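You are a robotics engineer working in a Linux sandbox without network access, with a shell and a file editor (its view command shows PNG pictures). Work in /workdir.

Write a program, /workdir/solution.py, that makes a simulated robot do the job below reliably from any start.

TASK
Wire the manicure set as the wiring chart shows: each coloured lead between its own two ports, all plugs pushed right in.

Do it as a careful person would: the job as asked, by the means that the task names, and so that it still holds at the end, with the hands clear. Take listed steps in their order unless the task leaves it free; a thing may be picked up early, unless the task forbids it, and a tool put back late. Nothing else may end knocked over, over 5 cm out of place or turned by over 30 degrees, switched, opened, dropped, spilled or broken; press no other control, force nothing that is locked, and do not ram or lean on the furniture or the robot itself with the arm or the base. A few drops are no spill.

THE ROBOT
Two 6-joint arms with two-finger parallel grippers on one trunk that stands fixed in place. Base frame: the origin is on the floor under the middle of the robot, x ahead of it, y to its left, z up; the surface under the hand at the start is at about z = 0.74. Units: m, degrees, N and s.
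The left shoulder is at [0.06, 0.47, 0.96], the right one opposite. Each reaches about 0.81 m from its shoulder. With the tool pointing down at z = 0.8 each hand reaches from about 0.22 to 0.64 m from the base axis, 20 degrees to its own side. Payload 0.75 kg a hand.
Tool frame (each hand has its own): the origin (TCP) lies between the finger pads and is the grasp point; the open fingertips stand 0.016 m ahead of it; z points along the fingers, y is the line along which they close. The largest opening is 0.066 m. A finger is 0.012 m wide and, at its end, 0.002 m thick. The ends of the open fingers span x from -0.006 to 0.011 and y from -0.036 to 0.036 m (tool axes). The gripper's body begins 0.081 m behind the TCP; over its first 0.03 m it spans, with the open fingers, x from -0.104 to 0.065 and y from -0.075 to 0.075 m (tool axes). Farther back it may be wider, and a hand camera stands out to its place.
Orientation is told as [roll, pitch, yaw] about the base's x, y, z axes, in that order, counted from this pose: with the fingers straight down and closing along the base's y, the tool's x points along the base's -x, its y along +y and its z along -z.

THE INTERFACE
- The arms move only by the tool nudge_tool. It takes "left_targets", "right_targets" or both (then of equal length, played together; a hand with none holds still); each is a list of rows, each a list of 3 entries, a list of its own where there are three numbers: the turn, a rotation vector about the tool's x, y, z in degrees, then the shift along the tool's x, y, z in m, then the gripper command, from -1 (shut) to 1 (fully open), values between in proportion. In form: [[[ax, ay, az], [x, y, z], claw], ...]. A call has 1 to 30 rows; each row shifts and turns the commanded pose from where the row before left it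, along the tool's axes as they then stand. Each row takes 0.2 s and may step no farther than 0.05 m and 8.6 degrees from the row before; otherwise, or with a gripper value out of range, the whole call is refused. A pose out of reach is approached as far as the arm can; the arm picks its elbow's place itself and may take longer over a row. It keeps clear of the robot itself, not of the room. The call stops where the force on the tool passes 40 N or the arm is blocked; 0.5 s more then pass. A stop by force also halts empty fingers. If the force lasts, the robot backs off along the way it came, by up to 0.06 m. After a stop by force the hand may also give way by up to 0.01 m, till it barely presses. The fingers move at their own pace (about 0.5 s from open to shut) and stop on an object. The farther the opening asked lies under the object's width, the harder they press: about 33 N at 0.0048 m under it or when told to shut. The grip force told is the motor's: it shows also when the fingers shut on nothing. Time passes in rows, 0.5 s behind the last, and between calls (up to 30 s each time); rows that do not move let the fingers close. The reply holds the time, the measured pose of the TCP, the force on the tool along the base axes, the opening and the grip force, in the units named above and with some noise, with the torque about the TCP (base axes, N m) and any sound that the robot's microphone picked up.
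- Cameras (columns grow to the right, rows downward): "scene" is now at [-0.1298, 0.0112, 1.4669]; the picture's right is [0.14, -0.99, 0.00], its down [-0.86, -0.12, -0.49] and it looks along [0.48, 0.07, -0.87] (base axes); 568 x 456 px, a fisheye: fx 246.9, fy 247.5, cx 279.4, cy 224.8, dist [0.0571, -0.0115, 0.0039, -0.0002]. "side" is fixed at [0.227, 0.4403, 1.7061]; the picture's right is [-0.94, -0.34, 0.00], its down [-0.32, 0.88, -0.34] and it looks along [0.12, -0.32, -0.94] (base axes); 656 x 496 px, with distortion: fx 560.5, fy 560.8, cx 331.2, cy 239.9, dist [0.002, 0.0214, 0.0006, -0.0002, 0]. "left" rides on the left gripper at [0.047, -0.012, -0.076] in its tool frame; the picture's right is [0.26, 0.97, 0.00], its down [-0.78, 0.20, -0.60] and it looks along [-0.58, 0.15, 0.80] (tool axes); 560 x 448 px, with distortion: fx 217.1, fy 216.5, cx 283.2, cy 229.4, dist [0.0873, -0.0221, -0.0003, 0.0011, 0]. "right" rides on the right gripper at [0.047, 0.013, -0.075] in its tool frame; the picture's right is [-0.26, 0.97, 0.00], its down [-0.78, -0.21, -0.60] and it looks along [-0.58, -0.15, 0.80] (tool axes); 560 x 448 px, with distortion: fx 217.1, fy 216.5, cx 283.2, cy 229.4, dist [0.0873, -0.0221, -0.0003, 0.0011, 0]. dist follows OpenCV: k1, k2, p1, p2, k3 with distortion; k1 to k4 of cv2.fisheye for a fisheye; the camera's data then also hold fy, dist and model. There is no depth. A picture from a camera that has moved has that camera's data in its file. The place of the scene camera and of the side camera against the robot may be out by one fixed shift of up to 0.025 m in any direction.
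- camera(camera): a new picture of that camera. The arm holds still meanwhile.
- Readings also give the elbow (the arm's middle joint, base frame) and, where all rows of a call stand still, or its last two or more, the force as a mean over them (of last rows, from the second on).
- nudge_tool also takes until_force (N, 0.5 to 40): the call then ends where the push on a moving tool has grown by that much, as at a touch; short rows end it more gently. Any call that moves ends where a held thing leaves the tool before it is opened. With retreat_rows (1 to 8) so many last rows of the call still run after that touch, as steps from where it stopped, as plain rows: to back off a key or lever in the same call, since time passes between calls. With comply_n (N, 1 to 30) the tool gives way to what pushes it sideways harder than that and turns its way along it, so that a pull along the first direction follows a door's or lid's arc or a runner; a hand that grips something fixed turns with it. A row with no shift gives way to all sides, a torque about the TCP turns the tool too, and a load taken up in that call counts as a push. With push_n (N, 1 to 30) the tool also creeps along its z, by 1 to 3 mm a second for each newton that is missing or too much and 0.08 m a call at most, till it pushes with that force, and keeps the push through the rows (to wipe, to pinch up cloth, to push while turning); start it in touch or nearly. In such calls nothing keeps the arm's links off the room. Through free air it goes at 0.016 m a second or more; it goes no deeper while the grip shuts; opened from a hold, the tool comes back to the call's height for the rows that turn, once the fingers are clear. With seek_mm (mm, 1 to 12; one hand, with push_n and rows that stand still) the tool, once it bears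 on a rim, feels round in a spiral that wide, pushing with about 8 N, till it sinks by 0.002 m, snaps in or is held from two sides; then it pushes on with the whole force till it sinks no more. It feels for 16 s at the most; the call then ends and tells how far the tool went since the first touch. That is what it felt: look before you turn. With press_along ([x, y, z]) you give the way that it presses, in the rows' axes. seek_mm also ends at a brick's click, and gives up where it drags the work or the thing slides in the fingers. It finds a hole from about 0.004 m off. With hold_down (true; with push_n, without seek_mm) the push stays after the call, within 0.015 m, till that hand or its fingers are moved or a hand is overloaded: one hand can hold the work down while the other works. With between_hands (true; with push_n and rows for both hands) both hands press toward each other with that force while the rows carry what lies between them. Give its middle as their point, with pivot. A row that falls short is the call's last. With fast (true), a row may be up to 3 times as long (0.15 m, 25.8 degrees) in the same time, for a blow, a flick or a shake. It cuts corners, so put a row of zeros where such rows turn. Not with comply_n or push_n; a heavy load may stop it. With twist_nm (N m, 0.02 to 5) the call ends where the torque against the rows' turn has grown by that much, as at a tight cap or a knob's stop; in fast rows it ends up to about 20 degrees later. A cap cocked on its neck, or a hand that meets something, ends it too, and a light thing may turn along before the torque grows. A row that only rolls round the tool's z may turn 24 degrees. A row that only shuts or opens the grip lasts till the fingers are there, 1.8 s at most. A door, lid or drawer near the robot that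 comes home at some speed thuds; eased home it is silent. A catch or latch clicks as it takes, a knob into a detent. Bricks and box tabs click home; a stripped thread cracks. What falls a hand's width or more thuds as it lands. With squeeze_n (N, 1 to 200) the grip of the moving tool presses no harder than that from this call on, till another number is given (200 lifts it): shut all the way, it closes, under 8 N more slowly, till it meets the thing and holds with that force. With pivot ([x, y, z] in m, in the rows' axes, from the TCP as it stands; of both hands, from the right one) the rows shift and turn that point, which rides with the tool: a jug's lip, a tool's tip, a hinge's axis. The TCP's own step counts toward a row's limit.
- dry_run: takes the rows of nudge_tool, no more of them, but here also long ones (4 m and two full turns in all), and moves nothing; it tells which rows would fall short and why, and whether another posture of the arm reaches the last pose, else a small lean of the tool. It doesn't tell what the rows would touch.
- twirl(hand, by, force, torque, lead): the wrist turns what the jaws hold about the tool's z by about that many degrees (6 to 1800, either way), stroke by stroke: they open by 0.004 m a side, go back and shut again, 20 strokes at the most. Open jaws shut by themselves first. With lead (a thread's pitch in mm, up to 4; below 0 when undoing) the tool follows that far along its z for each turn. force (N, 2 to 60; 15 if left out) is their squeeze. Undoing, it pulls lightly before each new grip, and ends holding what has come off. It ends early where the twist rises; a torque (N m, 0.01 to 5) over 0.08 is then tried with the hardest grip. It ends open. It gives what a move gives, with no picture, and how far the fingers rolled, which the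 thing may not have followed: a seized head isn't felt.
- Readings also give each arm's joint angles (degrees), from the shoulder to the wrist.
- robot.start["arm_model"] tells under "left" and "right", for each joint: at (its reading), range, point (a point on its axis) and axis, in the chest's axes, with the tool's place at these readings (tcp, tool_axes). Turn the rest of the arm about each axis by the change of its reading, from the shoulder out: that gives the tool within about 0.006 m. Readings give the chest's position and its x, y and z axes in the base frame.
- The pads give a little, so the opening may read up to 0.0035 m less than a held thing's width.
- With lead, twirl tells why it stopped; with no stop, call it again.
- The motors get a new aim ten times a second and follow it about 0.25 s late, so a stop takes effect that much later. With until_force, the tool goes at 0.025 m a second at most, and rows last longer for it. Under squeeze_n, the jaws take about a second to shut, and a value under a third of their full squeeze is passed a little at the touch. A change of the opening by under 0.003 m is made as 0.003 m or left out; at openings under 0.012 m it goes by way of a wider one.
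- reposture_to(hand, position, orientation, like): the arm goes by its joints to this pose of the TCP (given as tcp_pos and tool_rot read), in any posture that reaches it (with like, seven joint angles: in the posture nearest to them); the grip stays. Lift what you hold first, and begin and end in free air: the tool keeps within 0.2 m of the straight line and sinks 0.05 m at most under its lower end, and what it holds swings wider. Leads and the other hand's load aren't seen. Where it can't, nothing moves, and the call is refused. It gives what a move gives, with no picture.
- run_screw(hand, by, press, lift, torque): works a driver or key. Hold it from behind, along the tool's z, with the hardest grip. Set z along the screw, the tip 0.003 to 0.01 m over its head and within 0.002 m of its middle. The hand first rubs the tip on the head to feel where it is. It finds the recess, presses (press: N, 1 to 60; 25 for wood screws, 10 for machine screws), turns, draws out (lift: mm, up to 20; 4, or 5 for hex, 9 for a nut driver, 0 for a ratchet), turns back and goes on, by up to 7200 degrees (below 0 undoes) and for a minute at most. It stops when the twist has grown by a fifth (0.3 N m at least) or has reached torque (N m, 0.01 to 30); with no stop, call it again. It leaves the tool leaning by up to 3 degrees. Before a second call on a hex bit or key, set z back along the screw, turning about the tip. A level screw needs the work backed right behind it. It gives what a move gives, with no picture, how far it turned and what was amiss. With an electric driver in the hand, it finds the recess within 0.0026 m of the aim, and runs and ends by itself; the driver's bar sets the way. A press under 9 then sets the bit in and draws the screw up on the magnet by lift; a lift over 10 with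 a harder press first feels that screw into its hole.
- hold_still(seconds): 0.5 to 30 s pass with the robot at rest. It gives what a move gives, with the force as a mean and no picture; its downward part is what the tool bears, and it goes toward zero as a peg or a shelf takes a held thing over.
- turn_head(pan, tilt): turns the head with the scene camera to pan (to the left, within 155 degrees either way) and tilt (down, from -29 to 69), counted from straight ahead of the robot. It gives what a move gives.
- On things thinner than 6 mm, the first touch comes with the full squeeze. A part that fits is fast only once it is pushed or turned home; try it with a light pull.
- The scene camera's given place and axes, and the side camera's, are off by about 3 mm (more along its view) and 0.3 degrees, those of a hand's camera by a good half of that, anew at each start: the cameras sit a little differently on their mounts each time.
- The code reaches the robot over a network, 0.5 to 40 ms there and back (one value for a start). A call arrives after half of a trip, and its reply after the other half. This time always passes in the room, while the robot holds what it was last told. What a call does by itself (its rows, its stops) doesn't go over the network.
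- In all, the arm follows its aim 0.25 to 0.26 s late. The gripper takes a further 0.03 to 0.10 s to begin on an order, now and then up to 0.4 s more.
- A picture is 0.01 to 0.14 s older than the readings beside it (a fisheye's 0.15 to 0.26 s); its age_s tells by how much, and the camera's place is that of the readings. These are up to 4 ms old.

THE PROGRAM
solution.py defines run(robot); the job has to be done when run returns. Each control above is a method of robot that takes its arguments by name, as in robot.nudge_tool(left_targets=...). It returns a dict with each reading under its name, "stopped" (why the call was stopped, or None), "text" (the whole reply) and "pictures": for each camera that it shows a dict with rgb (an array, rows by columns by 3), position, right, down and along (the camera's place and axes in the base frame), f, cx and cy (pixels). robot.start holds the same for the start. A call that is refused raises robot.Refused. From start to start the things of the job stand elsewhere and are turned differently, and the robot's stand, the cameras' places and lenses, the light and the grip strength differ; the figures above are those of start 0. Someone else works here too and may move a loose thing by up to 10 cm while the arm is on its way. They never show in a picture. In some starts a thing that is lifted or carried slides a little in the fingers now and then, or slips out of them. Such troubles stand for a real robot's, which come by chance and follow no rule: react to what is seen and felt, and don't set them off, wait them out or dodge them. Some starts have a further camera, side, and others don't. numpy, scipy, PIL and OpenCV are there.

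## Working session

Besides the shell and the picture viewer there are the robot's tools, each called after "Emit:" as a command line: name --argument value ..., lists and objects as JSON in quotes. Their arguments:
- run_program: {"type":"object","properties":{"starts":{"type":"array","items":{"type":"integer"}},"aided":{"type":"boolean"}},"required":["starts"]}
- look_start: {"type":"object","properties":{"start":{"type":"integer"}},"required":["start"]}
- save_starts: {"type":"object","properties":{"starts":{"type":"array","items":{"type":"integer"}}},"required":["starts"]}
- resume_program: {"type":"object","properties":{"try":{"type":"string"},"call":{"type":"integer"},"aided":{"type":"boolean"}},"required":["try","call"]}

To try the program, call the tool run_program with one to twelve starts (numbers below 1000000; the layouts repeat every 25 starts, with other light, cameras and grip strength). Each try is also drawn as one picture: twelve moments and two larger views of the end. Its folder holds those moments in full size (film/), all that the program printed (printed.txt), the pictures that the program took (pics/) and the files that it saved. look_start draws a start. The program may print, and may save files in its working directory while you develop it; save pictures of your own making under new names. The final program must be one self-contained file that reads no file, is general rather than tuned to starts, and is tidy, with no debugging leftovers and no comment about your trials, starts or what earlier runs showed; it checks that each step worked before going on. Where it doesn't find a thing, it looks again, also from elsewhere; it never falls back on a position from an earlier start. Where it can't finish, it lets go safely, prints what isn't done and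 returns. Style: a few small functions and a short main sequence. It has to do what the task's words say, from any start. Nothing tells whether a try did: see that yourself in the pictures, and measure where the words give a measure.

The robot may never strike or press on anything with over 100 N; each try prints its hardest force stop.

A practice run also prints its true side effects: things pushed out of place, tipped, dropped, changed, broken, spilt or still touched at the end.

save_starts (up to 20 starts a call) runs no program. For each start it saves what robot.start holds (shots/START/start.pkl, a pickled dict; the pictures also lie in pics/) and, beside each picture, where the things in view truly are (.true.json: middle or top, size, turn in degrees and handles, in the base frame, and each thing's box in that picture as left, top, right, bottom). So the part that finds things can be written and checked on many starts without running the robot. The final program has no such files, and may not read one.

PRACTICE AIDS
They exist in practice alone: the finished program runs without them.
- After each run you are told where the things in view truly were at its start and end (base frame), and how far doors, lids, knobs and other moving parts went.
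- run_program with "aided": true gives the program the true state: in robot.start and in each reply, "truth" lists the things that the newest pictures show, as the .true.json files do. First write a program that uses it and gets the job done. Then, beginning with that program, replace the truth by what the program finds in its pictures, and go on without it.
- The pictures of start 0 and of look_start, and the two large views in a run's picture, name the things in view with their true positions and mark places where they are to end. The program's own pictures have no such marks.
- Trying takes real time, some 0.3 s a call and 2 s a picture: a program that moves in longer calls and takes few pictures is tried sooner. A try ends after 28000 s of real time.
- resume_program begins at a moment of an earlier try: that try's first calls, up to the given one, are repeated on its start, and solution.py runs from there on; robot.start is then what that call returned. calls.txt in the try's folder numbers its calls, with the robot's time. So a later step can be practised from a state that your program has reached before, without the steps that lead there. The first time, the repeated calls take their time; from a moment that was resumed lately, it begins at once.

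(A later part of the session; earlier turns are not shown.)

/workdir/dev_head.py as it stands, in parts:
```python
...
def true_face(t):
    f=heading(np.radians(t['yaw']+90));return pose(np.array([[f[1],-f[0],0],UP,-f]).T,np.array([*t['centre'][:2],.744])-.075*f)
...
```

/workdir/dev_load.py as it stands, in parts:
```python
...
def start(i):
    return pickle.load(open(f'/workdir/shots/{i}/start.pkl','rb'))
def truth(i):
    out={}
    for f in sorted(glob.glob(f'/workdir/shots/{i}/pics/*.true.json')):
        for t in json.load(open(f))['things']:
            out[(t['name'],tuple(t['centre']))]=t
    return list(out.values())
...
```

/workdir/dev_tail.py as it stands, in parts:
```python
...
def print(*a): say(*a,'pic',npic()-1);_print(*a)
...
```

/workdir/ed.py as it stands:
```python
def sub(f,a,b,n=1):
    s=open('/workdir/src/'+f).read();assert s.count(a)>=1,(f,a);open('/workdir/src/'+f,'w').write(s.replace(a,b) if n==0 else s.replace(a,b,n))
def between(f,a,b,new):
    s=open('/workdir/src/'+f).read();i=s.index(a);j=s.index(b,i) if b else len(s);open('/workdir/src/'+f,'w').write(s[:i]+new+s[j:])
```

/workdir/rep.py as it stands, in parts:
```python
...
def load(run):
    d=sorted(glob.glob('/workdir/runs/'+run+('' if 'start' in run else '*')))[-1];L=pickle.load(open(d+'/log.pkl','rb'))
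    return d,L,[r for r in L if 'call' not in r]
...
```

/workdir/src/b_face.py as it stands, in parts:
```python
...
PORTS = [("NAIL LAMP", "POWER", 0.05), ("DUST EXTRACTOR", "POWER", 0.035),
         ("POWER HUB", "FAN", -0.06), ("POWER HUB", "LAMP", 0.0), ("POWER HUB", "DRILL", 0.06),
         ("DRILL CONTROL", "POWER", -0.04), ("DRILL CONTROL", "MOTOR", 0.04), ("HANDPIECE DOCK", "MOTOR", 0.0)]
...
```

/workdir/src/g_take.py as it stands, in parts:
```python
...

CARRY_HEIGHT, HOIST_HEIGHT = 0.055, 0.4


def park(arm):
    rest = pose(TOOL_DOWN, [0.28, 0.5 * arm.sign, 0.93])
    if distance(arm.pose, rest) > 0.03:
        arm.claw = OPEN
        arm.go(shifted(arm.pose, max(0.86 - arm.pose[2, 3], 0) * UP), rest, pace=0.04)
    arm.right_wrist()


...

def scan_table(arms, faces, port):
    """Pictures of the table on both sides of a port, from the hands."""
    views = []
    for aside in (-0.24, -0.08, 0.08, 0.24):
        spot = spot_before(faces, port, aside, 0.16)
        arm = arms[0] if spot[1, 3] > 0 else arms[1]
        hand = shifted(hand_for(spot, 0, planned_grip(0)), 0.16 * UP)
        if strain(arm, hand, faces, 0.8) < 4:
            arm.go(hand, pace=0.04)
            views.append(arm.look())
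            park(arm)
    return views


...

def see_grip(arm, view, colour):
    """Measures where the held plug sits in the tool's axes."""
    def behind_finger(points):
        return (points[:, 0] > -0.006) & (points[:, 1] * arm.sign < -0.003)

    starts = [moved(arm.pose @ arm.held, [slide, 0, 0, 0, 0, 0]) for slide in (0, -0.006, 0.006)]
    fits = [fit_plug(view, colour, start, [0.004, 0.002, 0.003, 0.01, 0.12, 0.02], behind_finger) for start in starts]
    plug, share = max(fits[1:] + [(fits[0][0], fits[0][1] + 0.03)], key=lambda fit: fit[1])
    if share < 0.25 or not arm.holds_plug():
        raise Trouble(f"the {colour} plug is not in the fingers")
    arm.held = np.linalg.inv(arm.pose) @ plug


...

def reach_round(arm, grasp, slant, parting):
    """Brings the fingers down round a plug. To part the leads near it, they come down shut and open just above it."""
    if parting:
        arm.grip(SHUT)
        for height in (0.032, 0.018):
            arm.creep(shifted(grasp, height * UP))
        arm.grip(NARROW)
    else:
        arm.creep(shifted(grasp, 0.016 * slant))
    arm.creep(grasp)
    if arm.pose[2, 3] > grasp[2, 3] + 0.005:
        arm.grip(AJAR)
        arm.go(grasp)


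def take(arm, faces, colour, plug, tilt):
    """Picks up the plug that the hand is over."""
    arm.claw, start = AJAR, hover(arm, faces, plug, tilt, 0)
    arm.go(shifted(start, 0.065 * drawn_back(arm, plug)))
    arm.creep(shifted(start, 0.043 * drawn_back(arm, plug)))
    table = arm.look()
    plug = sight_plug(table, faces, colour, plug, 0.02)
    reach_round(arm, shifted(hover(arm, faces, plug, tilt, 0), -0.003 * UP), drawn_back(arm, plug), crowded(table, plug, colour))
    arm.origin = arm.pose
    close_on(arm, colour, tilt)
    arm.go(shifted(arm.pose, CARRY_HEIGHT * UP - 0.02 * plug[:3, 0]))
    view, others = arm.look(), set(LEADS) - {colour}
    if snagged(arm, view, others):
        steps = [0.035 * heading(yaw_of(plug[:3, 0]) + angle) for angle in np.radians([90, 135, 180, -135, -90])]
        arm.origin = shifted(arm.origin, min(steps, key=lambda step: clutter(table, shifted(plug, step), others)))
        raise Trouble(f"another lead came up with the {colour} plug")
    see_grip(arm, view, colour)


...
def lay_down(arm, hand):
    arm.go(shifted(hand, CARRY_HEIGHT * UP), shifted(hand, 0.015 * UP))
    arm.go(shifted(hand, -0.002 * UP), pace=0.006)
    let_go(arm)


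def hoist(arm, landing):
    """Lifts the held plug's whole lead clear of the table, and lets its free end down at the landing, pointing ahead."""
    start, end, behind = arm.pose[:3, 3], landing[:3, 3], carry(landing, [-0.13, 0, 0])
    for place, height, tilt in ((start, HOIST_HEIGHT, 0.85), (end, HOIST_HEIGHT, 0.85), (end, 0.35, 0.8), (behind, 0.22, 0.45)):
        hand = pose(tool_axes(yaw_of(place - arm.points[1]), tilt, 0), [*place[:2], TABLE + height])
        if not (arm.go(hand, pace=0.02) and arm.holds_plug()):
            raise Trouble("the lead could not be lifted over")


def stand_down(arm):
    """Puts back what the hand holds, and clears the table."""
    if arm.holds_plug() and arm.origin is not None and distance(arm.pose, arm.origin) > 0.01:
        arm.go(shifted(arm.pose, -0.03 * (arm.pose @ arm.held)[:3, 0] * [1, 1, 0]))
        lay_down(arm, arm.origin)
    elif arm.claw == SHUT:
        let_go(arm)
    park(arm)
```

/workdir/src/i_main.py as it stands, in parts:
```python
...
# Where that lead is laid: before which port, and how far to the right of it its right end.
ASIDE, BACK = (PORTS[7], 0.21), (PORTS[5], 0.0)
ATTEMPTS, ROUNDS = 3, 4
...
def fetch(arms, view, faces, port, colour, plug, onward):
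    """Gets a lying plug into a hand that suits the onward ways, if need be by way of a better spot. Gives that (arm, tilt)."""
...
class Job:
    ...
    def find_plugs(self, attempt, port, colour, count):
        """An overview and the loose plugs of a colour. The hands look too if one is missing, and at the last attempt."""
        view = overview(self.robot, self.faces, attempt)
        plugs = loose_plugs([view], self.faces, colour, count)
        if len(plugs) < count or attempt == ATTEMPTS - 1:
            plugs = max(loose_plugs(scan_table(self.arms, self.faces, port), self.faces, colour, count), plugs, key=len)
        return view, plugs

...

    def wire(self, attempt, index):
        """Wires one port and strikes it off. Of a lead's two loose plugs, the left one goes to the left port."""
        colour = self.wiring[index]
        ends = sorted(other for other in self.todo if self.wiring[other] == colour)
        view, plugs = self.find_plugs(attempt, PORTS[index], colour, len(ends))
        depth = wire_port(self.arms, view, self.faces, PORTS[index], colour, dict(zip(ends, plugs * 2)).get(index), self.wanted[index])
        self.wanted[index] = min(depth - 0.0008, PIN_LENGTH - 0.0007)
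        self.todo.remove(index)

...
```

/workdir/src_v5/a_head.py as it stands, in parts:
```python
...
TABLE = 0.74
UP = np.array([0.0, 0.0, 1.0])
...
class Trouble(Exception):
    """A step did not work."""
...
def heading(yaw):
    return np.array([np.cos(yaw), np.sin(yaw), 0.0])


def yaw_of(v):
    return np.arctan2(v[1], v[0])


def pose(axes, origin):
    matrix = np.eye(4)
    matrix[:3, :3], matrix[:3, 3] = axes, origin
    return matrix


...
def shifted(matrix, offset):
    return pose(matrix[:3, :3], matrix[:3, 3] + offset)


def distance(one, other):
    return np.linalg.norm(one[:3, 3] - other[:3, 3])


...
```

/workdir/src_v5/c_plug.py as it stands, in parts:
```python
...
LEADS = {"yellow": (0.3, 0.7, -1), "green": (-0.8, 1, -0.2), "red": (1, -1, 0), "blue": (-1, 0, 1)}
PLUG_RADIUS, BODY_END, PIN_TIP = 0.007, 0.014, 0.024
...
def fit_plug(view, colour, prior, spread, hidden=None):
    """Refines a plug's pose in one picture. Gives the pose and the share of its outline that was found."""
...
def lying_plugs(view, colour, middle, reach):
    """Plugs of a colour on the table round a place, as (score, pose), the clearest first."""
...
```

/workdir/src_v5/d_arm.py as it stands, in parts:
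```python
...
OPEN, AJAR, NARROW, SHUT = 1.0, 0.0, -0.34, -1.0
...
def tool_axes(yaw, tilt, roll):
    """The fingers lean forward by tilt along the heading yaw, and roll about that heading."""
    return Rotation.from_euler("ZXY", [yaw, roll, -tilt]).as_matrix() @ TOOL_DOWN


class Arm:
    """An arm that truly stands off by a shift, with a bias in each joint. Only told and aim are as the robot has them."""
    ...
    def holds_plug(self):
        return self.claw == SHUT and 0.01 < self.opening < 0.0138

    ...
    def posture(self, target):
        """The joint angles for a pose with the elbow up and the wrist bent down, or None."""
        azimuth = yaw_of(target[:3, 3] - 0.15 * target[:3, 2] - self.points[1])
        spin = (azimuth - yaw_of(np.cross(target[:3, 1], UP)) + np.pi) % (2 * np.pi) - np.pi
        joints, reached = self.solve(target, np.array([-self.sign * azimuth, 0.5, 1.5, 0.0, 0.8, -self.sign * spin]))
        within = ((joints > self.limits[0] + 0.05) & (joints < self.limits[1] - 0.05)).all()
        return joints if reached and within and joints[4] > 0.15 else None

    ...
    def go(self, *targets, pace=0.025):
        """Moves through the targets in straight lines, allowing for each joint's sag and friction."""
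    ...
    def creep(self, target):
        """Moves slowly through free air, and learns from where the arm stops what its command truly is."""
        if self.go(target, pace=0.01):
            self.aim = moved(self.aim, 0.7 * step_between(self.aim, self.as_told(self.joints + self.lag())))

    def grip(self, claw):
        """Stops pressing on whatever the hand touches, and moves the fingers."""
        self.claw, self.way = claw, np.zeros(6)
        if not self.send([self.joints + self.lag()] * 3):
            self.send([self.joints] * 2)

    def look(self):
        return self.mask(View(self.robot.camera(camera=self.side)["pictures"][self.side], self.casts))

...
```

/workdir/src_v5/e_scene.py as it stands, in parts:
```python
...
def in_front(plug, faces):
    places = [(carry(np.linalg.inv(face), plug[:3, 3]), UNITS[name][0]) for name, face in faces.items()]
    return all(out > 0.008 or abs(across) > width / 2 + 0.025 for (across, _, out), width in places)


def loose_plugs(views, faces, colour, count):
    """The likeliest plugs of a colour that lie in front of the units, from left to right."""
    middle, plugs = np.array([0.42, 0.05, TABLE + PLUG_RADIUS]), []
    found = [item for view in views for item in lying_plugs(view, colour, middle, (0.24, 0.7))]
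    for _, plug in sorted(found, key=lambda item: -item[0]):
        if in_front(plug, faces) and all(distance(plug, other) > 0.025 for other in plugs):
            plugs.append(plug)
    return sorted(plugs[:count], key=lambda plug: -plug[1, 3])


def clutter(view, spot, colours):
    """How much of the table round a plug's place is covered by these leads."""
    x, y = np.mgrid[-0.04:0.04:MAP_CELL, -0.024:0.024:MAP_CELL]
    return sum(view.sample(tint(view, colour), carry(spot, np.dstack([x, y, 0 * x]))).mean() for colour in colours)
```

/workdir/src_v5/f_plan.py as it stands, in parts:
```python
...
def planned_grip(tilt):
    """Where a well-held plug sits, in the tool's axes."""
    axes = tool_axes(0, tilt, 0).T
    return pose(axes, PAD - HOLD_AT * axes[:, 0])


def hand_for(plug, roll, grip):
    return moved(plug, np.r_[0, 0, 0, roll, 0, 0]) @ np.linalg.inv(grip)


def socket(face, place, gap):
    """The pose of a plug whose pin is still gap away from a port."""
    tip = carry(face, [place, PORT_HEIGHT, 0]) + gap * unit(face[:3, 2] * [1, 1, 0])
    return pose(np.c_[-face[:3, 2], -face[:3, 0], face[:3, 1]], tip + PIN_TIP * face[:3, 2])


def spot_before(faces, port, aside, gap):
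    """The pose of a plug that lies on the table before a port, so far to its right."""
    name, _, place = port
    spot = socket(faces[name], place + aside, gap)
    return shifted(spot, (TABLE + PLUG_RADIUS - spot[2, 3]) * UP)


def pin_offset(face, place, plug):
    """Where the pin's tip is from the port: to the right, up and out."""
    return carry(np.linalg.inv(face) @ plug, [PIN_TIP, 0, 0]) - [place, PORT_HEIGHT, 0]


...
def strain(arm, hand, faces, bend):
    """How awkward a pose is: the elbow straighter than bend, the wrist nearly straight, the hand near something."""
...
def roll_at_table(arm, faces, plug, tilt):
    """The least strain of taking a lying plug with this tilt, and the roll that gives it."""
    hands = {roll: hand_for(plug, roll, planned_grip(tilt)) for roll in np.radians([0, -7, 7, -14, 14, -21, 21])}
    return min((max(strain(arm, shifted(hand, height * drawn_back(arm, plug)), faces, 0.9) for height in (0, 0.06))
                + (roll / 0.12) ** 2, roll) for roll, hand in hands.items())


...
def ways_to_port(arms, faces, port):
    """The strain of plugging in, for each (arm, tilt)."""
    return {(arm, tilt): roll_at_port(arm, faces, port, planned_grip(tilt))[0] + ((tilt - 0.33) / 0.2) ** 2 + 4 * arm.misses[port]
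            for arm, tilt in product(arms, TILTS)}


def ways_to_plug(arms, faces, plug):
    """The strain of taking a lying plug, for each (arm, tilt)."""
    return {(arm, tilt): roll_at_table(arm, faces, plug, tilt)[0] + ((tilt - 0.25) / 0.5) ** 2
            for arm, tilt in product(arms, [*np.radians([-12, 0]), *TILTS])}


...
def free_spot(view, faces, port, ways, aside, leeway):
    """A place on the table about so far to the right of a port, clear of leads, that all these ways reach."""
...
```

```bash
cat /tmp/bash_jobs.1000/1fa223f01ca4/stdout /tmp/bash_jobs.1000/1fa223f01ca4/stderr
```

```text
scene 1021 true: lowest [(0.3, '4_start17', 0, 'red', [444, -78]), (0.3, '4_start17', 11, 'red', [444, -78]), (0.3, '4_start17', 72, 'red', [502, -306]), (0.3, '4_start19', 139, 'blue', [538, 94]), (0.3, '4_start21', 11, 'red', [382, -106]), (0.3, '4_start21', 15, 'red', [454, -378]), (0.3, '4_start21', 51, 'red', [454, -378]), (0.3, '4_start21', 58, 'red', [454, -376])] [0.31 0.57 0.65]
scene 96 phantoms: highest [(0.61, '4_start22', 30, 'yellow', [564, 216]), (0.62, '4_start19', 73, 'yellow', [388, 272]), (0.62, '5_start11', 24, 'yellow', [384, 356]), (0.63, '5_start20', 25, 'yellow', [394, 402]), (0.63, '5_start20', 39, 'yellow', [396, 402]), (0.64, '5_start11', 38, 'yellow', [384, 356]), (0.67, '4_start18', 40, 'red', [400, -422]), (0.67, '5_start16', 25, 'blue', [456, 400]), (0.73, '5_start18', 24, 'blue', [368, 254]), (0.75, '4_start18', 40, 'red', [344, -488]), (0.76, '5_start16', 87, 'red', [366, -470]), (0.76, '5_start16', 101, 'red', [366, -470])]
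hand 187 true: lowest [(0.3, '4_start21', 54, 'red', [456, -374]), (0.3, '5_start18', 146, 'red', [350, -200]), (0.3, '5_start18', 147, 'green', [440, -222]), (0.31, '4_start18', 43, 'green', [464, -330]), (0.31, '4_start18', 65, 'blue', [308, 100]), (0.31, '4_start18', 65, 'blue', [362, 178]), (0.31, '4_start18', 184, 'blue', [474, 178]), (0.31, '5_start13', 105, 'red', [378, -286])] [0.32 0.36 0.4 ]
hand 392 phantoms: highest [(0.51, '4_start18', 187, 'yellow', [402, 20]), (0.52, '4_start18', 65, 'yellow', [330, 358]), (0.52, '4_start18', 186, 'red', [496, -160]), (0.53, '4_start18', 187, 'red', [494, -142]), (0.54, '4_start18', 41, 'yellow', [342, 360]), (0.55, '4_start18', 43, 'red', [404, -412]), (0.64, '4_start18', 42, 'red', [388, -410]), (0.67, '5_start16', 107, 'red', [444, -106]), (0.74, '4_start18', 44, 'red', [404, -416]), (0.92, '4_start18', 42, 'red', [352, -478]), (0.92, '4_start18', 44, 'red', [352, -480]), (0.99, '4_start18', 43, 'red', [352, -478])]

real	9m55.562s
user	9m47.746s
sys	0m2.740s
```

```bash
cd /workdir; python - <<'E'
from ed import *
between('g_take.py','def scan_table(','def see_grip','''def outlined_plugs(view, faces, colour, middle, reach):
    """The lying plugs round a place whose outlines a hand's camera makes out, the nearest first."""
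    found = [shifted(plug, (TABLE + PLUG_RADIUS - plug[2, 3]) * UP)
             for score, plug in lying_plugs(view, colour, middle[:3, 3], (reach, reach)) if score > 0.45]
    fits = [fit_plug(view, colour, plug, [0.01, 0.01, 0.002, 0.01, 0.04, 0.15]) for plug in found]
    return sorted((plug for plug, share in fits if share > 0.3 and in_front(plug, faces)), key=lambda plug: distance(plug, middle))


def scan_table(arms, faces, port, colour):
    """The plugs that the hands' cameras find on the table on both sides of a port."""
    plugs = []
    for aside in (-0.24, -0.08, 0.08, 0.24):
        spot = spot_before(faces, port, aside, 0.16)
        arm = arms[0] if spot[1, 3] > 0 else arms[1]
        hand = shifted(hand_for(spot, 0, planned_grip(0)), 0.16 * UP)
        if strain(arm, hand, faces, 0.8) < 4:
            arm.go(hand, pace=0.04)
            plugs += outlined_plugs(arm.look(), faces, colour, spot, 0.18)
            park(arm)
    return plugs


def sight_plug(view, faces, colour, guess, reach):
    plugs = outlined_plugs(view, faces, colour, guess, reach)
    if not plugs:
        raise Trouble(f"there is no {colour} plug under the hand")
    return plugs[0]


''')
between('g_take.py','def reach_round(','def take(','''def reach_round(arm, grasp, slant, parting):
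    """Brings the fingers down round a plug, and again, wider, if they land on it. To part the leads near it, they come shut."""
    if parting:
        arm.grip(SHUT)
        for height in (0.034, 0.02):
            arm.creep(shifted(grasp, height * (UP + slant) / 2))
        arm.grip(NARROW)
    else:
        arm.creep(shifted(grasp, 0.016 * slant))
    arm.creep(grasp)
    if arm.pose[2, 3] > grasp[2, 3] + 0.013:
        arm.grip(arm.claw + AJAR - NARROW)
        for height in (0.045, 0.016, 0):
            arm.creep(shifted(grasp, height * slant))


''')
between('g_take.py','def hoist(','def stand_down','''def hoist(arm, landing):
    """Lifts the held plug's whole lead clear of the table, and lets its free end down at the landing, pointing ahead."""
    end = landing[:3, 3] + OVERHANG * heading(yaw_of(landing[:3, 3] - arm.points[1]))
    for place, height, tilt in ((arm.pose[:3, 3], HOIST_HEIGHT, 0.85), (end, HOIST_HEIGHT, 0.85), (end, 0.35, 0.85),
                                (end - 0.09 * landing[:3, 0], 0.25, 0.7)):
        hand = pose(tool_axes(yaw_of(place - arm.points[1]), tilt, 0), [*place[:2], TABLE + height])
        if not (arm.go(hand, pace=0.02) and arm.holds_plug()):
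            raise Trouble("the lead could not be lifted over")


''')
sub('g_take.py','CARRY_HEIGHT, HOIST_HEIGHT = 0.055, 0.4\n','''CARRY_HEIGHT, HOIST_HEIGHT = 0.055, 0.4
# How far behind the hand the free end of a hoisted lead hangs.
OVERHANG = 0.06
''')
between('f_plan.py','def spot_before','def pin_offset','''def spot_before(faces, port, aside, gap):
    """The pose of a plug that lies on the table before a port, so far to its right."""
    name, _, place = port
    spot = socket(faces[name], place, gap)
    return shifted(spot, [0, -aside, TABLE + PLUG_RADIUS - spot[2, 3]])


''')
between('e_scene.py','def loose_plugs','def clutter','''def loose_plugs(view, faces, colour):
    """The plugs of a colour that seem to lie in front of the units, the likeliest first."""
    found = lying_plugs(view, colour, np.array([0.42, 0.05, TABLE + PLUG_RADIUS]), (0.24, 0.7))
    return [plug for _, plug in found if in_front(plug, faces)]


def first_distinct(plugs, count):
    """The first few of these sightings that are not of one plug, from left to right."""
    kept = []
    for plug in plugs:
        if all(distance(plug, other) > 0.032 for other in kept):
            kept.append(plug)
    return sorted(kept[:count], key=lambda plug: -plug[1, 3])


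''')
between('i_main.py','        plugs = loose_plugs([view]','    def wire(self','''        plugs = loose_plugs(view, self.faces, colour)
        if len(first_distinct(plugs, count)) < count or attempt == ATTEMPTS - 1:
            plugs = scan_table(self.arms, self.faces, port, colour) + plugs
        return view, first_distinct(plugs, count)

    def move_lead(self, attempt, colour, port, aside):
        """Lifts a loose lead over the others with the right hand, and lays it down before a port."""
        view, plugs = self.find_plugs(attempt, PORTS[7], colour, 2)
        if not plugs:
            raise Trouble(f"there is no loose {colour} plug in sight")
        right, faces, others = self.arms[1:], self.faces, set(LEADS) - {colour}
        plugs.sort(key=lambda plug: min(ways_to_plug(right, faces, plug).values()) + 40 * clutter(view, plug, others))
        arm, tilt = fetch(self.arms, view, faces, port, colour, plugs[attempt % len(plugs)], ways_to_port(right, faces, port))
        spot = free_spot(view, faces, port, [(arm, tilt)], aside - 0.11, 0.025)
        hoist(arm, spot_before(faces, port, aside, 0.075))
        lay_down(arm, hand_for(spot, roll_at_table(arm, faces, spot, tilt)[1], arm.held))
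        park(arm)
        if len(self.find_plugs(0, port, colour, 2)[1]) < 2:
            raise Trouble(f"an end of the {colour} lead is not on the table")

''')
sub('i_main.py','(PORTS[5], 0.0)','(PORTS[5], -0.005)')
E
sh mk.sh; cat > t16.py <<'E'
from rep import *
# reach of the hoist's waypoints in every layout
for s in range(25):
    st=start(s);T={t['name']:t for t in truth(s)}
    if not {'drill control','handpiece dock'}<=set(T): continue
    faces={n.upper():true_face(T[n]) for n in('drill control','handpiece dock')}
    class R: start=st
    A=Arm(R,'right');o=[]
    for port,aside in (ASIDE,BACK):
        landing=spot_before(faces,port,aside,0.075);end=landing[:3,3]+OVERHANG*heading(yaw_of(landing[:3,3]-A.points[1]))
        for place,h,t in((end,.4,.85),(end,.35,.85),(end-.09*landing[:3,0],.25,.7)):
            j=A.posture(pose(tool_axes(yaw_of(place-A.points[1]),t,0),[*place[:2],TABLE+h]));o.append(None if j is None else np.degrees(j[[1,2,4]]).round().astype(int).tolist())
    print(s,o)
E
python t16.py
```

```text
0 [[-29, 115, 45], [-29, 124, 36], [-40, 147, 34], [16, 66, 49], [15, 77, 39], [13, 95, 31]]
1 [[-21, 109, 43], [-21, 118, 34], [-30, 141, 29], [17, 66, 49], [16, 76, 39], [12, 97, 31]]
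2 [[-15, 104, 43], [-15, 113, 33], [-24, 137, 27], [17, 65, 49], [16, 76, 40], [12, 97, 31]]
3 [[-20, 108, 43], [-19, 117, 34], [-29, 140, 29], [29, 45, 57], [27, 59, 46], [23, 80, 37]]
4 [[-26, 113, 44], [-26, 122, 35], [-37, 145, 32], [15, 67, 49], [15, 77, 39], [13, 96, 31]]
6 [[-14, 103, 43], [-14, 112, 33], [-22, 135, 27], [4, 83, 45], [4, 92, 35], [1, 112, 27]]
8 [[-6, 95, 43], [-6, 104, 33], [-14, 129, 26], [25, 52, 54], [24, 64, 44], [19, 87, 34]]
9 [[-16, 105, 43], [-15, 114, 33], [-25, 137, 27], [17, 65, 49], [16, 75, 40], [12, 97, 31]]
11 [[-18, 107, 43], [-18, 116, 33], [-27, 139, 28], [8, 77, 46], [8, 87, 36], [4, 108, 28]]
12 [[-6, 95, 43], [-6, 104, 33], [-13, 127, 26], None, [45, 27, 59], [32, 66, 42]]
17 [[-10, 98, 43], [-9, 107, 33], [-17, 131, 26], [39, 28, 64], [33, 48, 50], [25, 77, 38]]
18 [[-26, 113, 44], [-25, 122, 35], [-37, 145, 32], [2, 85, 44], [3, 94, 35], [0, 113, 27]]
19 [[-22, 110, 43], [-21, 119, 34], [-31, 142, 29], [8, 77, 46], [8, 87, 36], [5, 107, 28]]
24 [[-16, 105, 43], [-15, 114, 33], [-23, 136, 27], [27, 50, 55], [25, 63, 44], [20, 86, 34]]
```

```bash
cd /workdir; python - <<'E'
from ed import *
between('g_take.py','def hoist(','def stand_down','''def held_high(arm, place, height):
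    """The hand's pose at a height over a place on the table, leaning away from the shoulder as far as suits the arm."""
    hands = {tilt: pose(tool_axes(yaw_of(place - arm.points[1]), tilt, 0), [*place[:2], TABLE + height]) for tilt in (1.3, 1.15, 1, 0.85, 0.7)}
    return hands[min(hands, key=lambda tilt: strain(arm, hands[tilt], {}, 1.0) + (tilt - 0.85) ** 2)]


def hoist(arm, landing):
    """Lifts the held plug's whole lead clear of the table, and lets its free end down at the landing, pointing ahead."""
    end = landing[:3, 3] + OVERHANG * heading(yaw_of(landing[:3, 3] - arm.points[1]))
    for place, height in ((arm.pose[:3, 3], HOIST_HEIGHT), (end, HOIST_HEIGHT), (end, 0.35), (end - 0.09 * landing[:3, 0], 0.25)):
        if not (arm.go(held_high(arm, place, height), pace=0.02) and arm.holds_plug()):
            raise Trouble("the lead could not be lifted over")


''')
E
sh mk.sh; cat > t16.py <<'E'
from rep import *
for s in range(25):
    st=start(s);T={t['name']:t for t in truth(s)}
    if not {'drill control','handpiece dock'}<=set(T):
        for f in glob.glob('runs/02[1245]_start%d/log.pkl'%s)[-1:]:
            for r in pickle.load(open(f,'rb'))[:30]: T.update({t['name']:t for t in r.get('truth') or []})
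    faces={n.upper():true_face(T[n]) for n in('drill control','handpiece dock')}
    for f in faces.values(): f[0,3]+=0.02
    class R: start=st
    A=Arm(R,'right');o=[]
    for port,aside in (ASIDE,BACK):
        landing=spot_before(faces,port,aside,0.075);end=landing[:3,3]+OVERHANG*heading(yaw_of(landing[:3,3]-A.points[1]))
        for place,h in((end,.4),(end,.35),(end-.09*landing[:3,0],.25)):
            H=held_high(A,place,h);j=A.posture(H);o.append(None if j is None else [round(float(np.arccos(-H[2,2])),2)]+np.degrees(j[[2,4]]).round().astype(int).tolist())
    print(s,o)
E
python t16.py
```

```text
0 [[0.85, 112, 44], [0.85, 121, 35], [0.7, 144, 31], [0.85, 62, 50], [0.85, 73, 40], [0.7, 93, 32]]
1 [[0.85, 106, 43], [0.85, 115, 33], [0.7, 138, 28], [0.85, 61, 51], [0.85, 72, 41], [0.7, 94, 32]]
2 [[0.85, 101, 42], [0.85, 110, 33], [0.7, 133, 26], [0.85, 60, 51], [0.85, 71, 41], [0.7, 94, 32]]
3 [[0.85, 105, 43], [0.85, 114, 33], [0.7, 137, 28], [1.0, 55, 42], [1.0, 66, 31], [0.7, 77, 38]]
4 [[0.85, 110, 44], [0.85, 119, 34], [0.7, 142, 30], [0.85, 63, 50], [0.85, 74, 40], [0.7, 93, 32]]
5 [[0.85, 103, 43], [0.85, 112, 33], [0.7, 136, 27], [0.85, 81, 45], [0.85, 90, 36], [0.7, 111, 27]]
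6 [[0.85, 99, 43], [0.85, 108, 33], [0.7, 132, 26], [0.85, 79, 45], [0.85, 88, 36], [0.7, 109, 28]]
7 [[0.85, 91, 43], [0.85, 100, 34], [0.7, 125, 26], [1.15, 54, 30], [1.0, 53, 37], [0.85, 81, 25]]
8 [[0.85, 91, 43], [0.85, 100, 34], [0.7, 125, 26], [1.0, 60, 40], [0.85, 58, 46], [0.7, 83, 35]]
9 [[0.85, 101, 43], [0.85, 110, 33], [0.7, 134, 27], [0.85, 60, 51], [0.85, 71, 41], [0.7, 94, 32]]
10 [[0.85, 102, 43], [0.85, 111, 33], [0.7, 135, 27], [1.0, 67, 37], [0.85, 66, 43], [0.7, 91, 33]]
11 [[0.85, 103, 43], [0.85, 112, 33], [0.7, 136, 27], [0.85, 73, 47], [0.85, 83, 37], [0.7, 105, 29]]
12 [[0.85, 91, 43], [0.85, 100, 34], [0.7, 124, 26], [1.15, 43, 35], [1.15, 55, 24], [0.85, 73, 28]]
13 [[0.85, 96, 43], [0.85, 105, 33], [0.7, 129, 26], [1.3, 51, 20], [1.15, 51, 26], [0.85, 69, 30]]
14 [[0.85, 103, 43], [0.85, 112, 33], [0.7, 135, 27], [1.0, 65, 38], [0.85, 64, 43], [0.7, 86, 34]]
15 [[0.85, 102, 43], [0.85, 111, 33], [0.7, 135, 27], [0.85, 60, 51], [0.85, 71, 41], [0.7, 94, 32]]
16 [[0.85, 102, 43], [0.85, 111, 33], [0.7, 134, 27], [1.0, 54, 42], [1.0, 65, 32], [0.7, 77, 38]]
17 [[0.85, 94, 43], [0.85, 103, 33], [0.7, 128, 26], [1.15, 57, 29], [1.0, 56, 35], [0.7, 73, 39]]
18 [[0.85, 110, 44], [0.85, 119, 34], [0.7, 142, 30], [0.85, 82, 45], [0.85, 91, 35], [0.7, 111, 27]]
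19 [[0.85, 106, 43], [0.85, 116, 33], [0.7, 139, 28], [0.85, 73, 47], [0.85, 83, 37], [0.7, 104, 29]]
20 [[0.85, 102, 43], [0.85, 111, 33], [0.7, 135, 27], [0.85, 70, 48], [0.85, 80, 38], [0.7, 102, 29]]
21 [[0.85, 105, 43], [0.85, 114, 33], [0.7, 137, 28], [0.85, 70, 48], [0.85, 80, 38], [0.7, 103, 29]]
22 [[0.85, 88, 44], [0.85, 97, 34], [0.7, 122, 26], [1.15, 43, 35], [1.15, 55, 24], [0.85, 68, 30]]
23 [[0.85, 104, 43], [0.85, 113, 33], [0.7, 137, 27], [0.85, 75, 46], [0.85, 85, 37], [0.7, 107, 28]]
24 [[0.85, 101, 43], [0.85, 110, 33], [0.7, 133, 26], [1.0, 59, 40], [0.85, 57, 46], [0.7, 83, 36]]
```

Emit:
run_program --starts '[13,43,40,37,47,42,27,35]' --aided true

```text
start 13: the program ran to its end; ended at 498 s after 456 calls; force stops 13, the hardest at 40 N; side effects: none; picture: runs/026_start13/film.png
truly, at the start (base frame, m): yellow lead middle [0.286, 0.385, 0.726]; yellow plug middle [0.453, 0.511, 0.747], turned -105.0 degrees; yellow plug middle [0.361, 0.188, 0.747], turned -104.0 degrees; blue lead middle [0.365, 0.341, 0.743]; blue plug middle [0.421, 0.44, 0.747], turned -67.0 degrees; blue plug middle [0.475, 0.311, 0.747], turned -67.0 degrees; green lead middle [0.369, 0.039, 0.743]; green plug middle [0.436, 0.128, 0.747], turned -64.0 degrees; green plug middle [0.484, 0.03, 0.747], turned -67.0 degrees; red lead middle [0.388, -0.082, 0.743]; red plug middle [0.502, -0.084, 0.747], turned -121.0 degrees; red plug middle [0.445, -0.178, 0.747], turned -121.0 degrees; dust extractor middle [0.653, 0.383, 0.784], turned -89.0 degrees; nail lamp middle [0.628, 0.611, 0.816], turned -80.0 degrees
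truly, at the end (base frame, m): yellow lead middle [0.432, 0.352, 0.754]; yellow plug middle [0.56, 0.544, 0.78], turned -79.0 degrees; yellow plug middle [0.557, 0.171, 0.78], turned -94.0 degrees; blue lead middle [0.473, 0.289, 0.761]; blue plug middle [0.565, 0.346, 0.78], turned -89.0 degrees; blue plug middle [0.561, 0.231, 0.78], turned -94.0 degrees; green lead middle [0.456, -0.12, 0.76]; green plug middle [0.567, -0.075, 0.78], turned -90.0 degrees; green plug middle [0.538, -0.18, 0.78], turned -90.0 degrees; red lead middle [0.464, 0.056, 0.759]; red plug middle [0.553, 0.111, 0.78], turned -94.0 degrees; red plug middle [0.566, 0.004, 0.78], turned -86.0 degrees; nail lamp middle [0.636, 0.612, 0.816], turned -77.0 degrees; dust extractor middle [0.654, 0.383, 0.784], turned -89.0 degrees
All plugs are in.
cpu 95 tries 10

start 43: the program ran to its end; ended at 478 s after 451 calls; force stops 5, the hardest at 46 N; side effects: none; picture: runs/026_start43/film.png
truly, at the start (base frame, m): yellow lead middle [0.28, 0.212, 0.743]; yellow plug middle [0.417, 0.375, 0.747], turned -93.0 degrees; yellow plug middle [0.4, 0.036, 0.747], turned -93.0 degrees; blue lead middle [0.301, 0.132, 0.743]; blue plug middle [0.344, 0.238, 0.747], turned -60.0 degrees; blue plug middle [0.414, 0.117, 0.747], turned -59.0 degrees; green lead middle [0.28, -0.006, 0.743]; green plug middle [0.348, 0.088, 0.747], turned -60.0 degrees; green plug middle [0.39, -0.01, 0.747], turned -66.0 degrees; red lead middle [0.325, -0.178, 0.743]; red plug middle [0.437, -0.194, 0.747], turned -127.0 degrees; red plug middle [0.37, -0.281, 0.747], turned -127.0 degrees; drill control middle [0.555, -0.185, 0.79], turned -90.0 degrees; power hub middle [0.529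, 0.019, 0.783], turned -90.0 degrees; handpiece dock middle [0.537, -0.356, 0.848], turned -103.0 degrees; dust extractor middle [0.552, 0.219, 0.784], turned -93.0 degrees
truly, at the end (base frame, m): yellow lead middle [0.331, 0.202, 0.754]; yellow plug middle [0.463, 0.39, 0.78], turned -86.0 degrees; yellow plug middle [0.449, 0.02, 0.78], turned -91.0 degrees; blue lead middle [0.372, 0.118, 0.759]; blue plug middle [0.467, 0.18, 0.78], turned -88.0 degrees; blue plug middle [0.45, 0.079, 0.78], turned -90.0 degrees; green lead middle [0.368, -0.269, 0.759]; green plug middle [0.466, -0.225, 0.779], turned -89.0 degrees; green plug middle [0.462, -0.341, 0.78], turned -103.0 degrees; red lead middle [0.362, -0.096, 0.758]; red plug middle [0.449, -0.04, 0.78], turned -92.0 degrees; red plug middle [0.467, -0.145, 0.78], turned -90.0 degrees; nail lamp middle [0.548, 0.448, 0.816], turned -85.0 degrees; handpiece dock middle [0.549, -0.36, 0.848], turned -102.0 degrees; dust extractor middle [0.556, 0.216, 0.784], turned -90.0 degrees; drill control middle [0.556, -0.185, 0.791], turned -90.0 degrees
All plugs are in.
cpu 89 tries 10

start 40: the program ran to its end; ended at 488 s after 464 calls; force stops 14, the hardest at 47 N; side effects: none; picture: runs/026_start40/film.png
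truly, at the start (base frame, m): yellow lead middle [0.291, 0.254, 0.742]; yellow plug middle [0.354, 0.458, 0.747], turned -70.0 degrees; yellow plug middle [0.47, 0.138, 0.747], turned -70.0 degrees; blue lead middle [0.332, 0.262, 0.743]; blue plug middle [0.429, 0.323, 0.747], turned -96.0 degrees; blue plug middle [0.414, 0.183, 0.747], turned -96.0 degrees; green lead middle [0.32, -0.024, 0.744]; green plug middle [0.429, 0.001, 0.747], turned -107.0 degrees; green plug middle [0.401, -0.104, 0.747], turned -105.0 degrees; red lead middle [0.305, -0.125, 0.743]; red plug middle [0.391, -0.051, 0.747], turned -83.0 degrees; red plug middle [0.414, -0.161, 0.747], turned -79.0 degrees; drill control middle [0.605, -0.135, 0.79], turned -90.0 degrees; power hub middle [0.591, 0.065, 0.783], turned -92.0 degrees; dust extractor middle [0.573, 0.276, 0.784], turned -94.0 degrees; handpiece dock middle [0.591, -0.287, 0.848], turned -96.0 degrees
truly, at the end (base frame, m): yellow lead middle [0.385, 0.253, 0.753]; yellow plug middle [0.516, 0.433, 0.78], turned -91.0 degrees; yellow plug middle [0.503, 0.067, 0.78], turned -92.0 degrees; blue lead middle [0.419, 0.183, 0.761]; blue plug middle [0.514, 0.235, 0.78], turned -91.0 degrees; blue plug middle [0.504, 0.127, 0.78], turned -91.0 degrees; green lead middle [0.419, -0.228, 0.759]; green plug middle [0.517, -0.175, 0.78], turned -90.0 degrees; green plug middle [0.515, -0.286, 0.78], turned -95.0 degrees; red lead middle [0.412, -0.045, 0.767]; red plug middle [0.517, -0.095, 0.78], turned 90.0 degrees; red plug middle [0.501, 0.007, 0.78], turned 87.0 degrees; nail lamp middle [0.604, 0.484, 0.816], turned -89.0 degrees; dust extractor middle [0.601, 0.274, 0.784], turned -87.0 degrees; handpiece dock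 middle [0.604, -0.292, 0.848], turned -93.0 degrees
All plugs are in.
cpu 91 tries 10

start 37: the program ran to its end; ended at 499 s after 448 calls; force stops 6, the hardest at 40 N; side effects: none; picture: runs/026_start37/film.png
truly, at the start (base frame, m): yellow lead middle [0.374, 0.391, 0.742]; yellow plug middle [0.489, 0.567, 0.747], turned -86.0 degrees; yellow plug middle [0.511, 0.227, 0.747], turned -87.0 degrees; blue lead middle [0.351, 0.336, 0.746]; blue plug middle [0.417, 0.431, 0.747], turned -70.0 degrees; blue plug middle [0.456, 0.304, 0.747], turned -69.0 degrees; green lead middle [0.351, 0.035, 0.744]; green plug middle [0.423, 0.124, 0.747], turned -68.0 degrees; green plug middle [0.463, 0.021, 0.747], turned -68.0 degrees; red lead middle [0.404, 0.043, 0.743]; red plug middle [0.512, 0.076, 0.747], turned -102.0 degrees; red plug middle [0.489, -0.031, 0.747], turned -102.0 degrees; nail lamp middle [0.636, 0.575, 0.816], turned -87.0 degrees; dust extractor middle [0.655, 0.375, 0.784], turned -90.0 degrees; drill control middle [0.651, -0.043, 0.79], turned -90.0 degrees; power hub middle [0.655, 0.165, 0.783], turned -90.0 degrees
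truly, at the end (base frame, m): yellow lead middle [0.436, 0.339, 0.755]; yellow plug middle [0.563, 0.517, 0.781], turned -87.0 degrees; yellow plug middle [0.567, 0.165, 0.78], turned -90.0 degrees; blue lead middle [0.477, 0.281, 0.763]; blue plug middle [0.566, 0.339, 0.78], turned -90.0 degrees; blue plug middle [0.567, 0.225, 0.78], turned -90.0 degrees; green lead middle [0.464, -0.129, 0.76]; green plug middle [0.566, -0.082, 0.78], turned -89.0 degrees; green plug middle [0.556, -0.192, 0.78], turned -98.0 degrees; red lead middle [0.47, 0.059, 0.765]; red plug middle [0.566, -0.001, 0.779], turned 86.0 degrees; red plug middle [0.567, 0.105, 0.78], turned 89.0 degrees; nail lamp middle [0.647, 0.575, 0.816], turned -84.0 degrees; dust extractor middle [0.656, 0.375, 0.784], turned -90.0 degrees
All plugs are in.
cpu 104 tries 10

start 47: the program ran to its end; ended at 583 s after 544 calls; force stops 17, the hardest at 40 N; side effects: none; picture: runs/026_start47/film.png
truly, at the start (base frame, m): yellow lead middle [0.39, 0.36, 0.742]; yellow plug middle [0.502, 0.541, 0.747], turned -84.0 degrees; yellow plug middle [0.535, 0.203, 0.747], turned -84.0 degrees; blue lead middle [0.408, 0.348, 0.743]; blue plug middle [0.516, 0.386, 0.747], turned -108.0 degrees; blue plug middle [0.472, 0.253, 0.747], turned -108.0 degrees; green lead middle [0.375, 0.109, 0.743]; green plug middle [0.468, 0.173, 0.747], turned -84.0 degrees; green plug middle [0.479, 0.064, 0.747], turned -84.0 degrees; red lead middle [0.312, -0.071, 0.743]; red plug middle [0.42, -0.038, 0.747], turned -102.0 degrees; red plug middle [0.397, -0.145, 0.747], turned -102.0 degrees; drill control middle [0.619, -0.042, 0.79], turned -97.0 degrees; dust extractor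 middle [0.639, 0.378, 0.784], turned -94.0 degrees; handpiece dock middle [0.655, -0.18, 0.848], turned -90.0 degrees; power hub middle [0.655, 0.165, 0.783], turned -90.0 degrees
truly, at the end (base frame, m): yellow lead middle [0.441, 0.344, 0.753]; yellow plug middle [0.563, 0.539, 0.78], turned -84.0 degrees; yellow plug middle [0.567, 0.165, 0.78], turned -90.0 degrees; blue lead middle [0.469, 0.284, 0.761]; blue plug middle [0.55, 0.347, 0.779], turned -93.0 degrees; blue plug middle [0.567, 0.225, 0.78], turned -90.0 degrees; green lead middle [0.464, -0.129, 0.759]; green plug middle [0.554, -0.083, 0.78], turned -99.0 degrees; green plug middle [0.567, -0.18, 0.78], turned -90.0 degrees; red lead middle [0.468, 0.053, 0.759]; red plug middle [0.567, 0.105, 0.78], turned -92.0 degrees; red plug middle [0.563, -0.005, 0.78], turned -93.0 degrees; dust extractor middle [0.641, 0.378, 0.784], turned -93.0 degrees; nail lamp middle [0.647, 0.597, 0.816], turned -84.0 degrees
Trouble: the yellow plug sits badly in the fingers
All plugs are in.
cpu 107 tries 11

start 42: the program ran to its end; ended at 516 s after 509 calls; force stops 14, the hardest at 40 N; side effects: none; picture: runs/026_start42/film.png
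truly, at the start (base frame, m): yellow lead middle [0.308, 0.329, 0.739]; yellow plug middle [0.478, 0.458, 0.747], turned -106.0 degrees; yellow plug middle [0.386, 0.131, 0.747], turned -106.0 degrees; blue lead middle [0.325, 0.239, 0.743]; blue plug middle [0.405, 0.321, 0.747], turned -82.0 degrees; blue plug middle [0.424, 0.182, 0.747], turned -82.0 degrees; green lead middle [0.4, -0.058, 0.743]; green plug middle [0.445, 0.046, 0.747], turned -53.0 degrees; green plug middle [0.512, -0.042, 0.747], turned -53.0 degrees; red lead middle [0.306, -0.125, 0.742]; red plug middle [0.41, -0.08, 0.747], turned -95.0 degrees; red plug middle [0.4, -0.189, 0.747], turned -95.0 degrees; drill control middle [0.655, -0.085, 0.79], turned -90.0 degrees; handpiece dock middle [0.63, -0.237, 0.848], turned -96.0 degrees; dust extractor middle [0.655, 0.325, 0.784], turned -90.0 degrees; power hub middle [0.648, 0.124, 0.783], turned -86.0 degrees
truly, at the end (base frame, m): yellow lead middle [0.438, 0.303, 0.754]; yellow plug middle [0.564, 0.482, 0.78], turned -86.0 degrees; yellow plug middle [0.566, 0.127, 0.78], turned -92.0 degrees; blue lead middle [0.477, 0.235, 0.761]; blue plug middle [0.566, 0.289, 0.78], turned -90.0 degrees; blue plug middle [0.566, 0.186, 0.78], turned -88.0 degrees; green lead middle [0.471, -0.186, 0.76]; green plug middle [0.567, -0.125, 0.78], turned -89.0 degrees; green plug middle [0.567, -0.246, 0.78], turned -90.0 degrees; red lead middle [0.471, 0.01, 0.76]; red plug middle [0.566, 0.068, 0.78], turned -92.0 degrees; red plug middle [0.566, -0.046, 0.78], turned -86.0 degrees; nail lamp middle [0.649, 0.539, 0.816], turned -86.0 degrees
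All plugs are in.
cpu 98 tries 10

start 27: the program ran to its end; ended at 480 s after 452 calls; force stops 6, the hardest at 40 N; side effects: none; picture: runs/026_start27/film.png
truly, at the start (base frame, m): yellow lead middle [0.301, 0.222, 0.742]; yellow plug middle [0.39, 0.416, 0.747], turned -78.0 degrees; yellow plug middle [0.464, 0.084, 0.747], turned -78.0 degrees; blue lead middle [0.373, 0.244, 0.743]; blue plug middle [0.461, 0.318, 0.747], turned -88.0 degrees; blue plug middle [0.466, 0.178, 0.747], turned -88.0 degrees; green lead middle [0.294, 0.085, 0.744]; green plug middle [0.396, 0.134, 0.747], turned -93.0 degrees; green plug middle [0.39, 0.025, 0.747], turned -93.0 degrees; red lead middle [0.345, -0.146, 0.743]; red plug middle [0.42, -0.061, 0.747], turned -70.0 degrees; red plug middle [0.457, -0.165, 0.747], turned -70.0 degrees; drill control middle [0.605, -0.135, 0.79], turned -90.0 degrees; dust extractor middle [0.589, 0.273, 0.784], turned -85.0 degrees; power hub middle [0.605, 0.065, 0.783], turned -90.0 degrees; handpiece dock middle [0.601, -0.284, 0.848], turned -94.0 degrees
truly, at the end (base frame, m): yellow lead middle [0.398, 0.243, 0.753]; yellow plug middle [0.516, 0.064, 0.78], turned -90.0 degrees; blue lead middle [0.424, 0.171, 0.764]; blue plug middle [0.512, 0.228, 0.781], turned -84.0 degrees; blue plug middle [0.517, 0.125, 0.78], turned -90.0 degrees; green lead middle [0.419, -0.219, 0.759]; green plug middle [0.517, -0.175, 0.78], turned -91.0 degrees; green plug middle [0.514, -0.277, 0.78], turned -94.0 degrees; red lead middle [0.419, -0.043, 0.761]; red plug middle [0.516, 0.004, 0.78], turned -90.0 degrees; red plug middle [0.517, -0.095, 0.78], turned -90.0 degrees; nail lamp middle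 [0.606, 0.485, 0.816], turned -90.0 degrees; dust extractor middle [0.596, 0.273, 0.784], turned -83.0 degrees; handpiece dock middle [0.603, -0.284, 0.848], turned -94.0 degrees
All plugs are in.
cpu 91 tries 10

start 35: the program ran to its end; ended at 624 s after 630 calls; force stops 27, the hardest at 40 N; side effects: none; picture: runs/026_start35/film.png
truly, at the start (base frame, m): yellow lead middle [0.305, 0.277, 0.742]; yellow plug middle [0.391, 0.474, 0.747], turned -75.0 degrees; yellow plug middle [0.479, 0.146, 0.747], turned -80.0 degrees; blue lead middle [0.316, 0.291, 0.743]; blue plug middle [0.389, 0.379, 0.747], turned -77.0 degrees; blue plug middle [0.42, 0.243, 0.747], turned -77.0 degrees; green lead middle [0.341, 0.151, 0.744]; green plug middle [0.441, 0.204, 0.747], turned -92.0 degrees; green plug middle [0.44, 0.094, 0.747], turned -91.0 degrees; red lead middle [0.289, -0.154, 0.743]; red plug middle [0.373, -0.077, 0.747], turned -76.0 degrees; red plug middle [0.399, -0.184, 0.747], turned -76.0 degrees; drill control middle [0.59, -0.076, 0.79], turned -83.0 degrees; power hub middle [0.598, 0.123, 0.783], turned -89.0 degrees; handpiece dock middle [0.593, -0.229, 0.848], turned -83.0 degrees; dust extractor middle [0.602, 0.331, 0.784], turned -88.0 degrees
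truly, at the end (base frame, m): yellow lead middle [0.393, 0.287, 0.753]; yellow plug middle [0.511, 0.48, 0.78], turned -82.0 degrees; yellow plug middle [0.516, 0.122, 0.78], turned -90.0 degrees; blue lead middle [0.425, 0.233, 0.762]; blue plug middle [0.515, 0.292, 0.78], turned -88.0 degrees; blue plug middle [0.516, 0.182, 0.78], turned -89.0 degrees; green lead middle [0.42, -0.167, 0.758]; green plug middle [0.516, -0.109, 0.78], turned -91.0 degrees; green plug middle [0.513, -0.236, 0.78], turned -84.0 degrees; red lead middle [0.419, 0.017, 0.76]; red plug middle [0.516, 0.062, 0.78], turned -91.0 degrees; red plug middle [0.516, -0.03, 0.78], turned -89.0 degrees; nail lamp middle [0.593, 0.542, 0.816], turned -82.0 degrees; dust extractor middle [0.602, 0.331, 0.784], turned -87.0 degrees
Trouble: the red plug would not go in
All plugs are in.
cpu 113 tries 11
```

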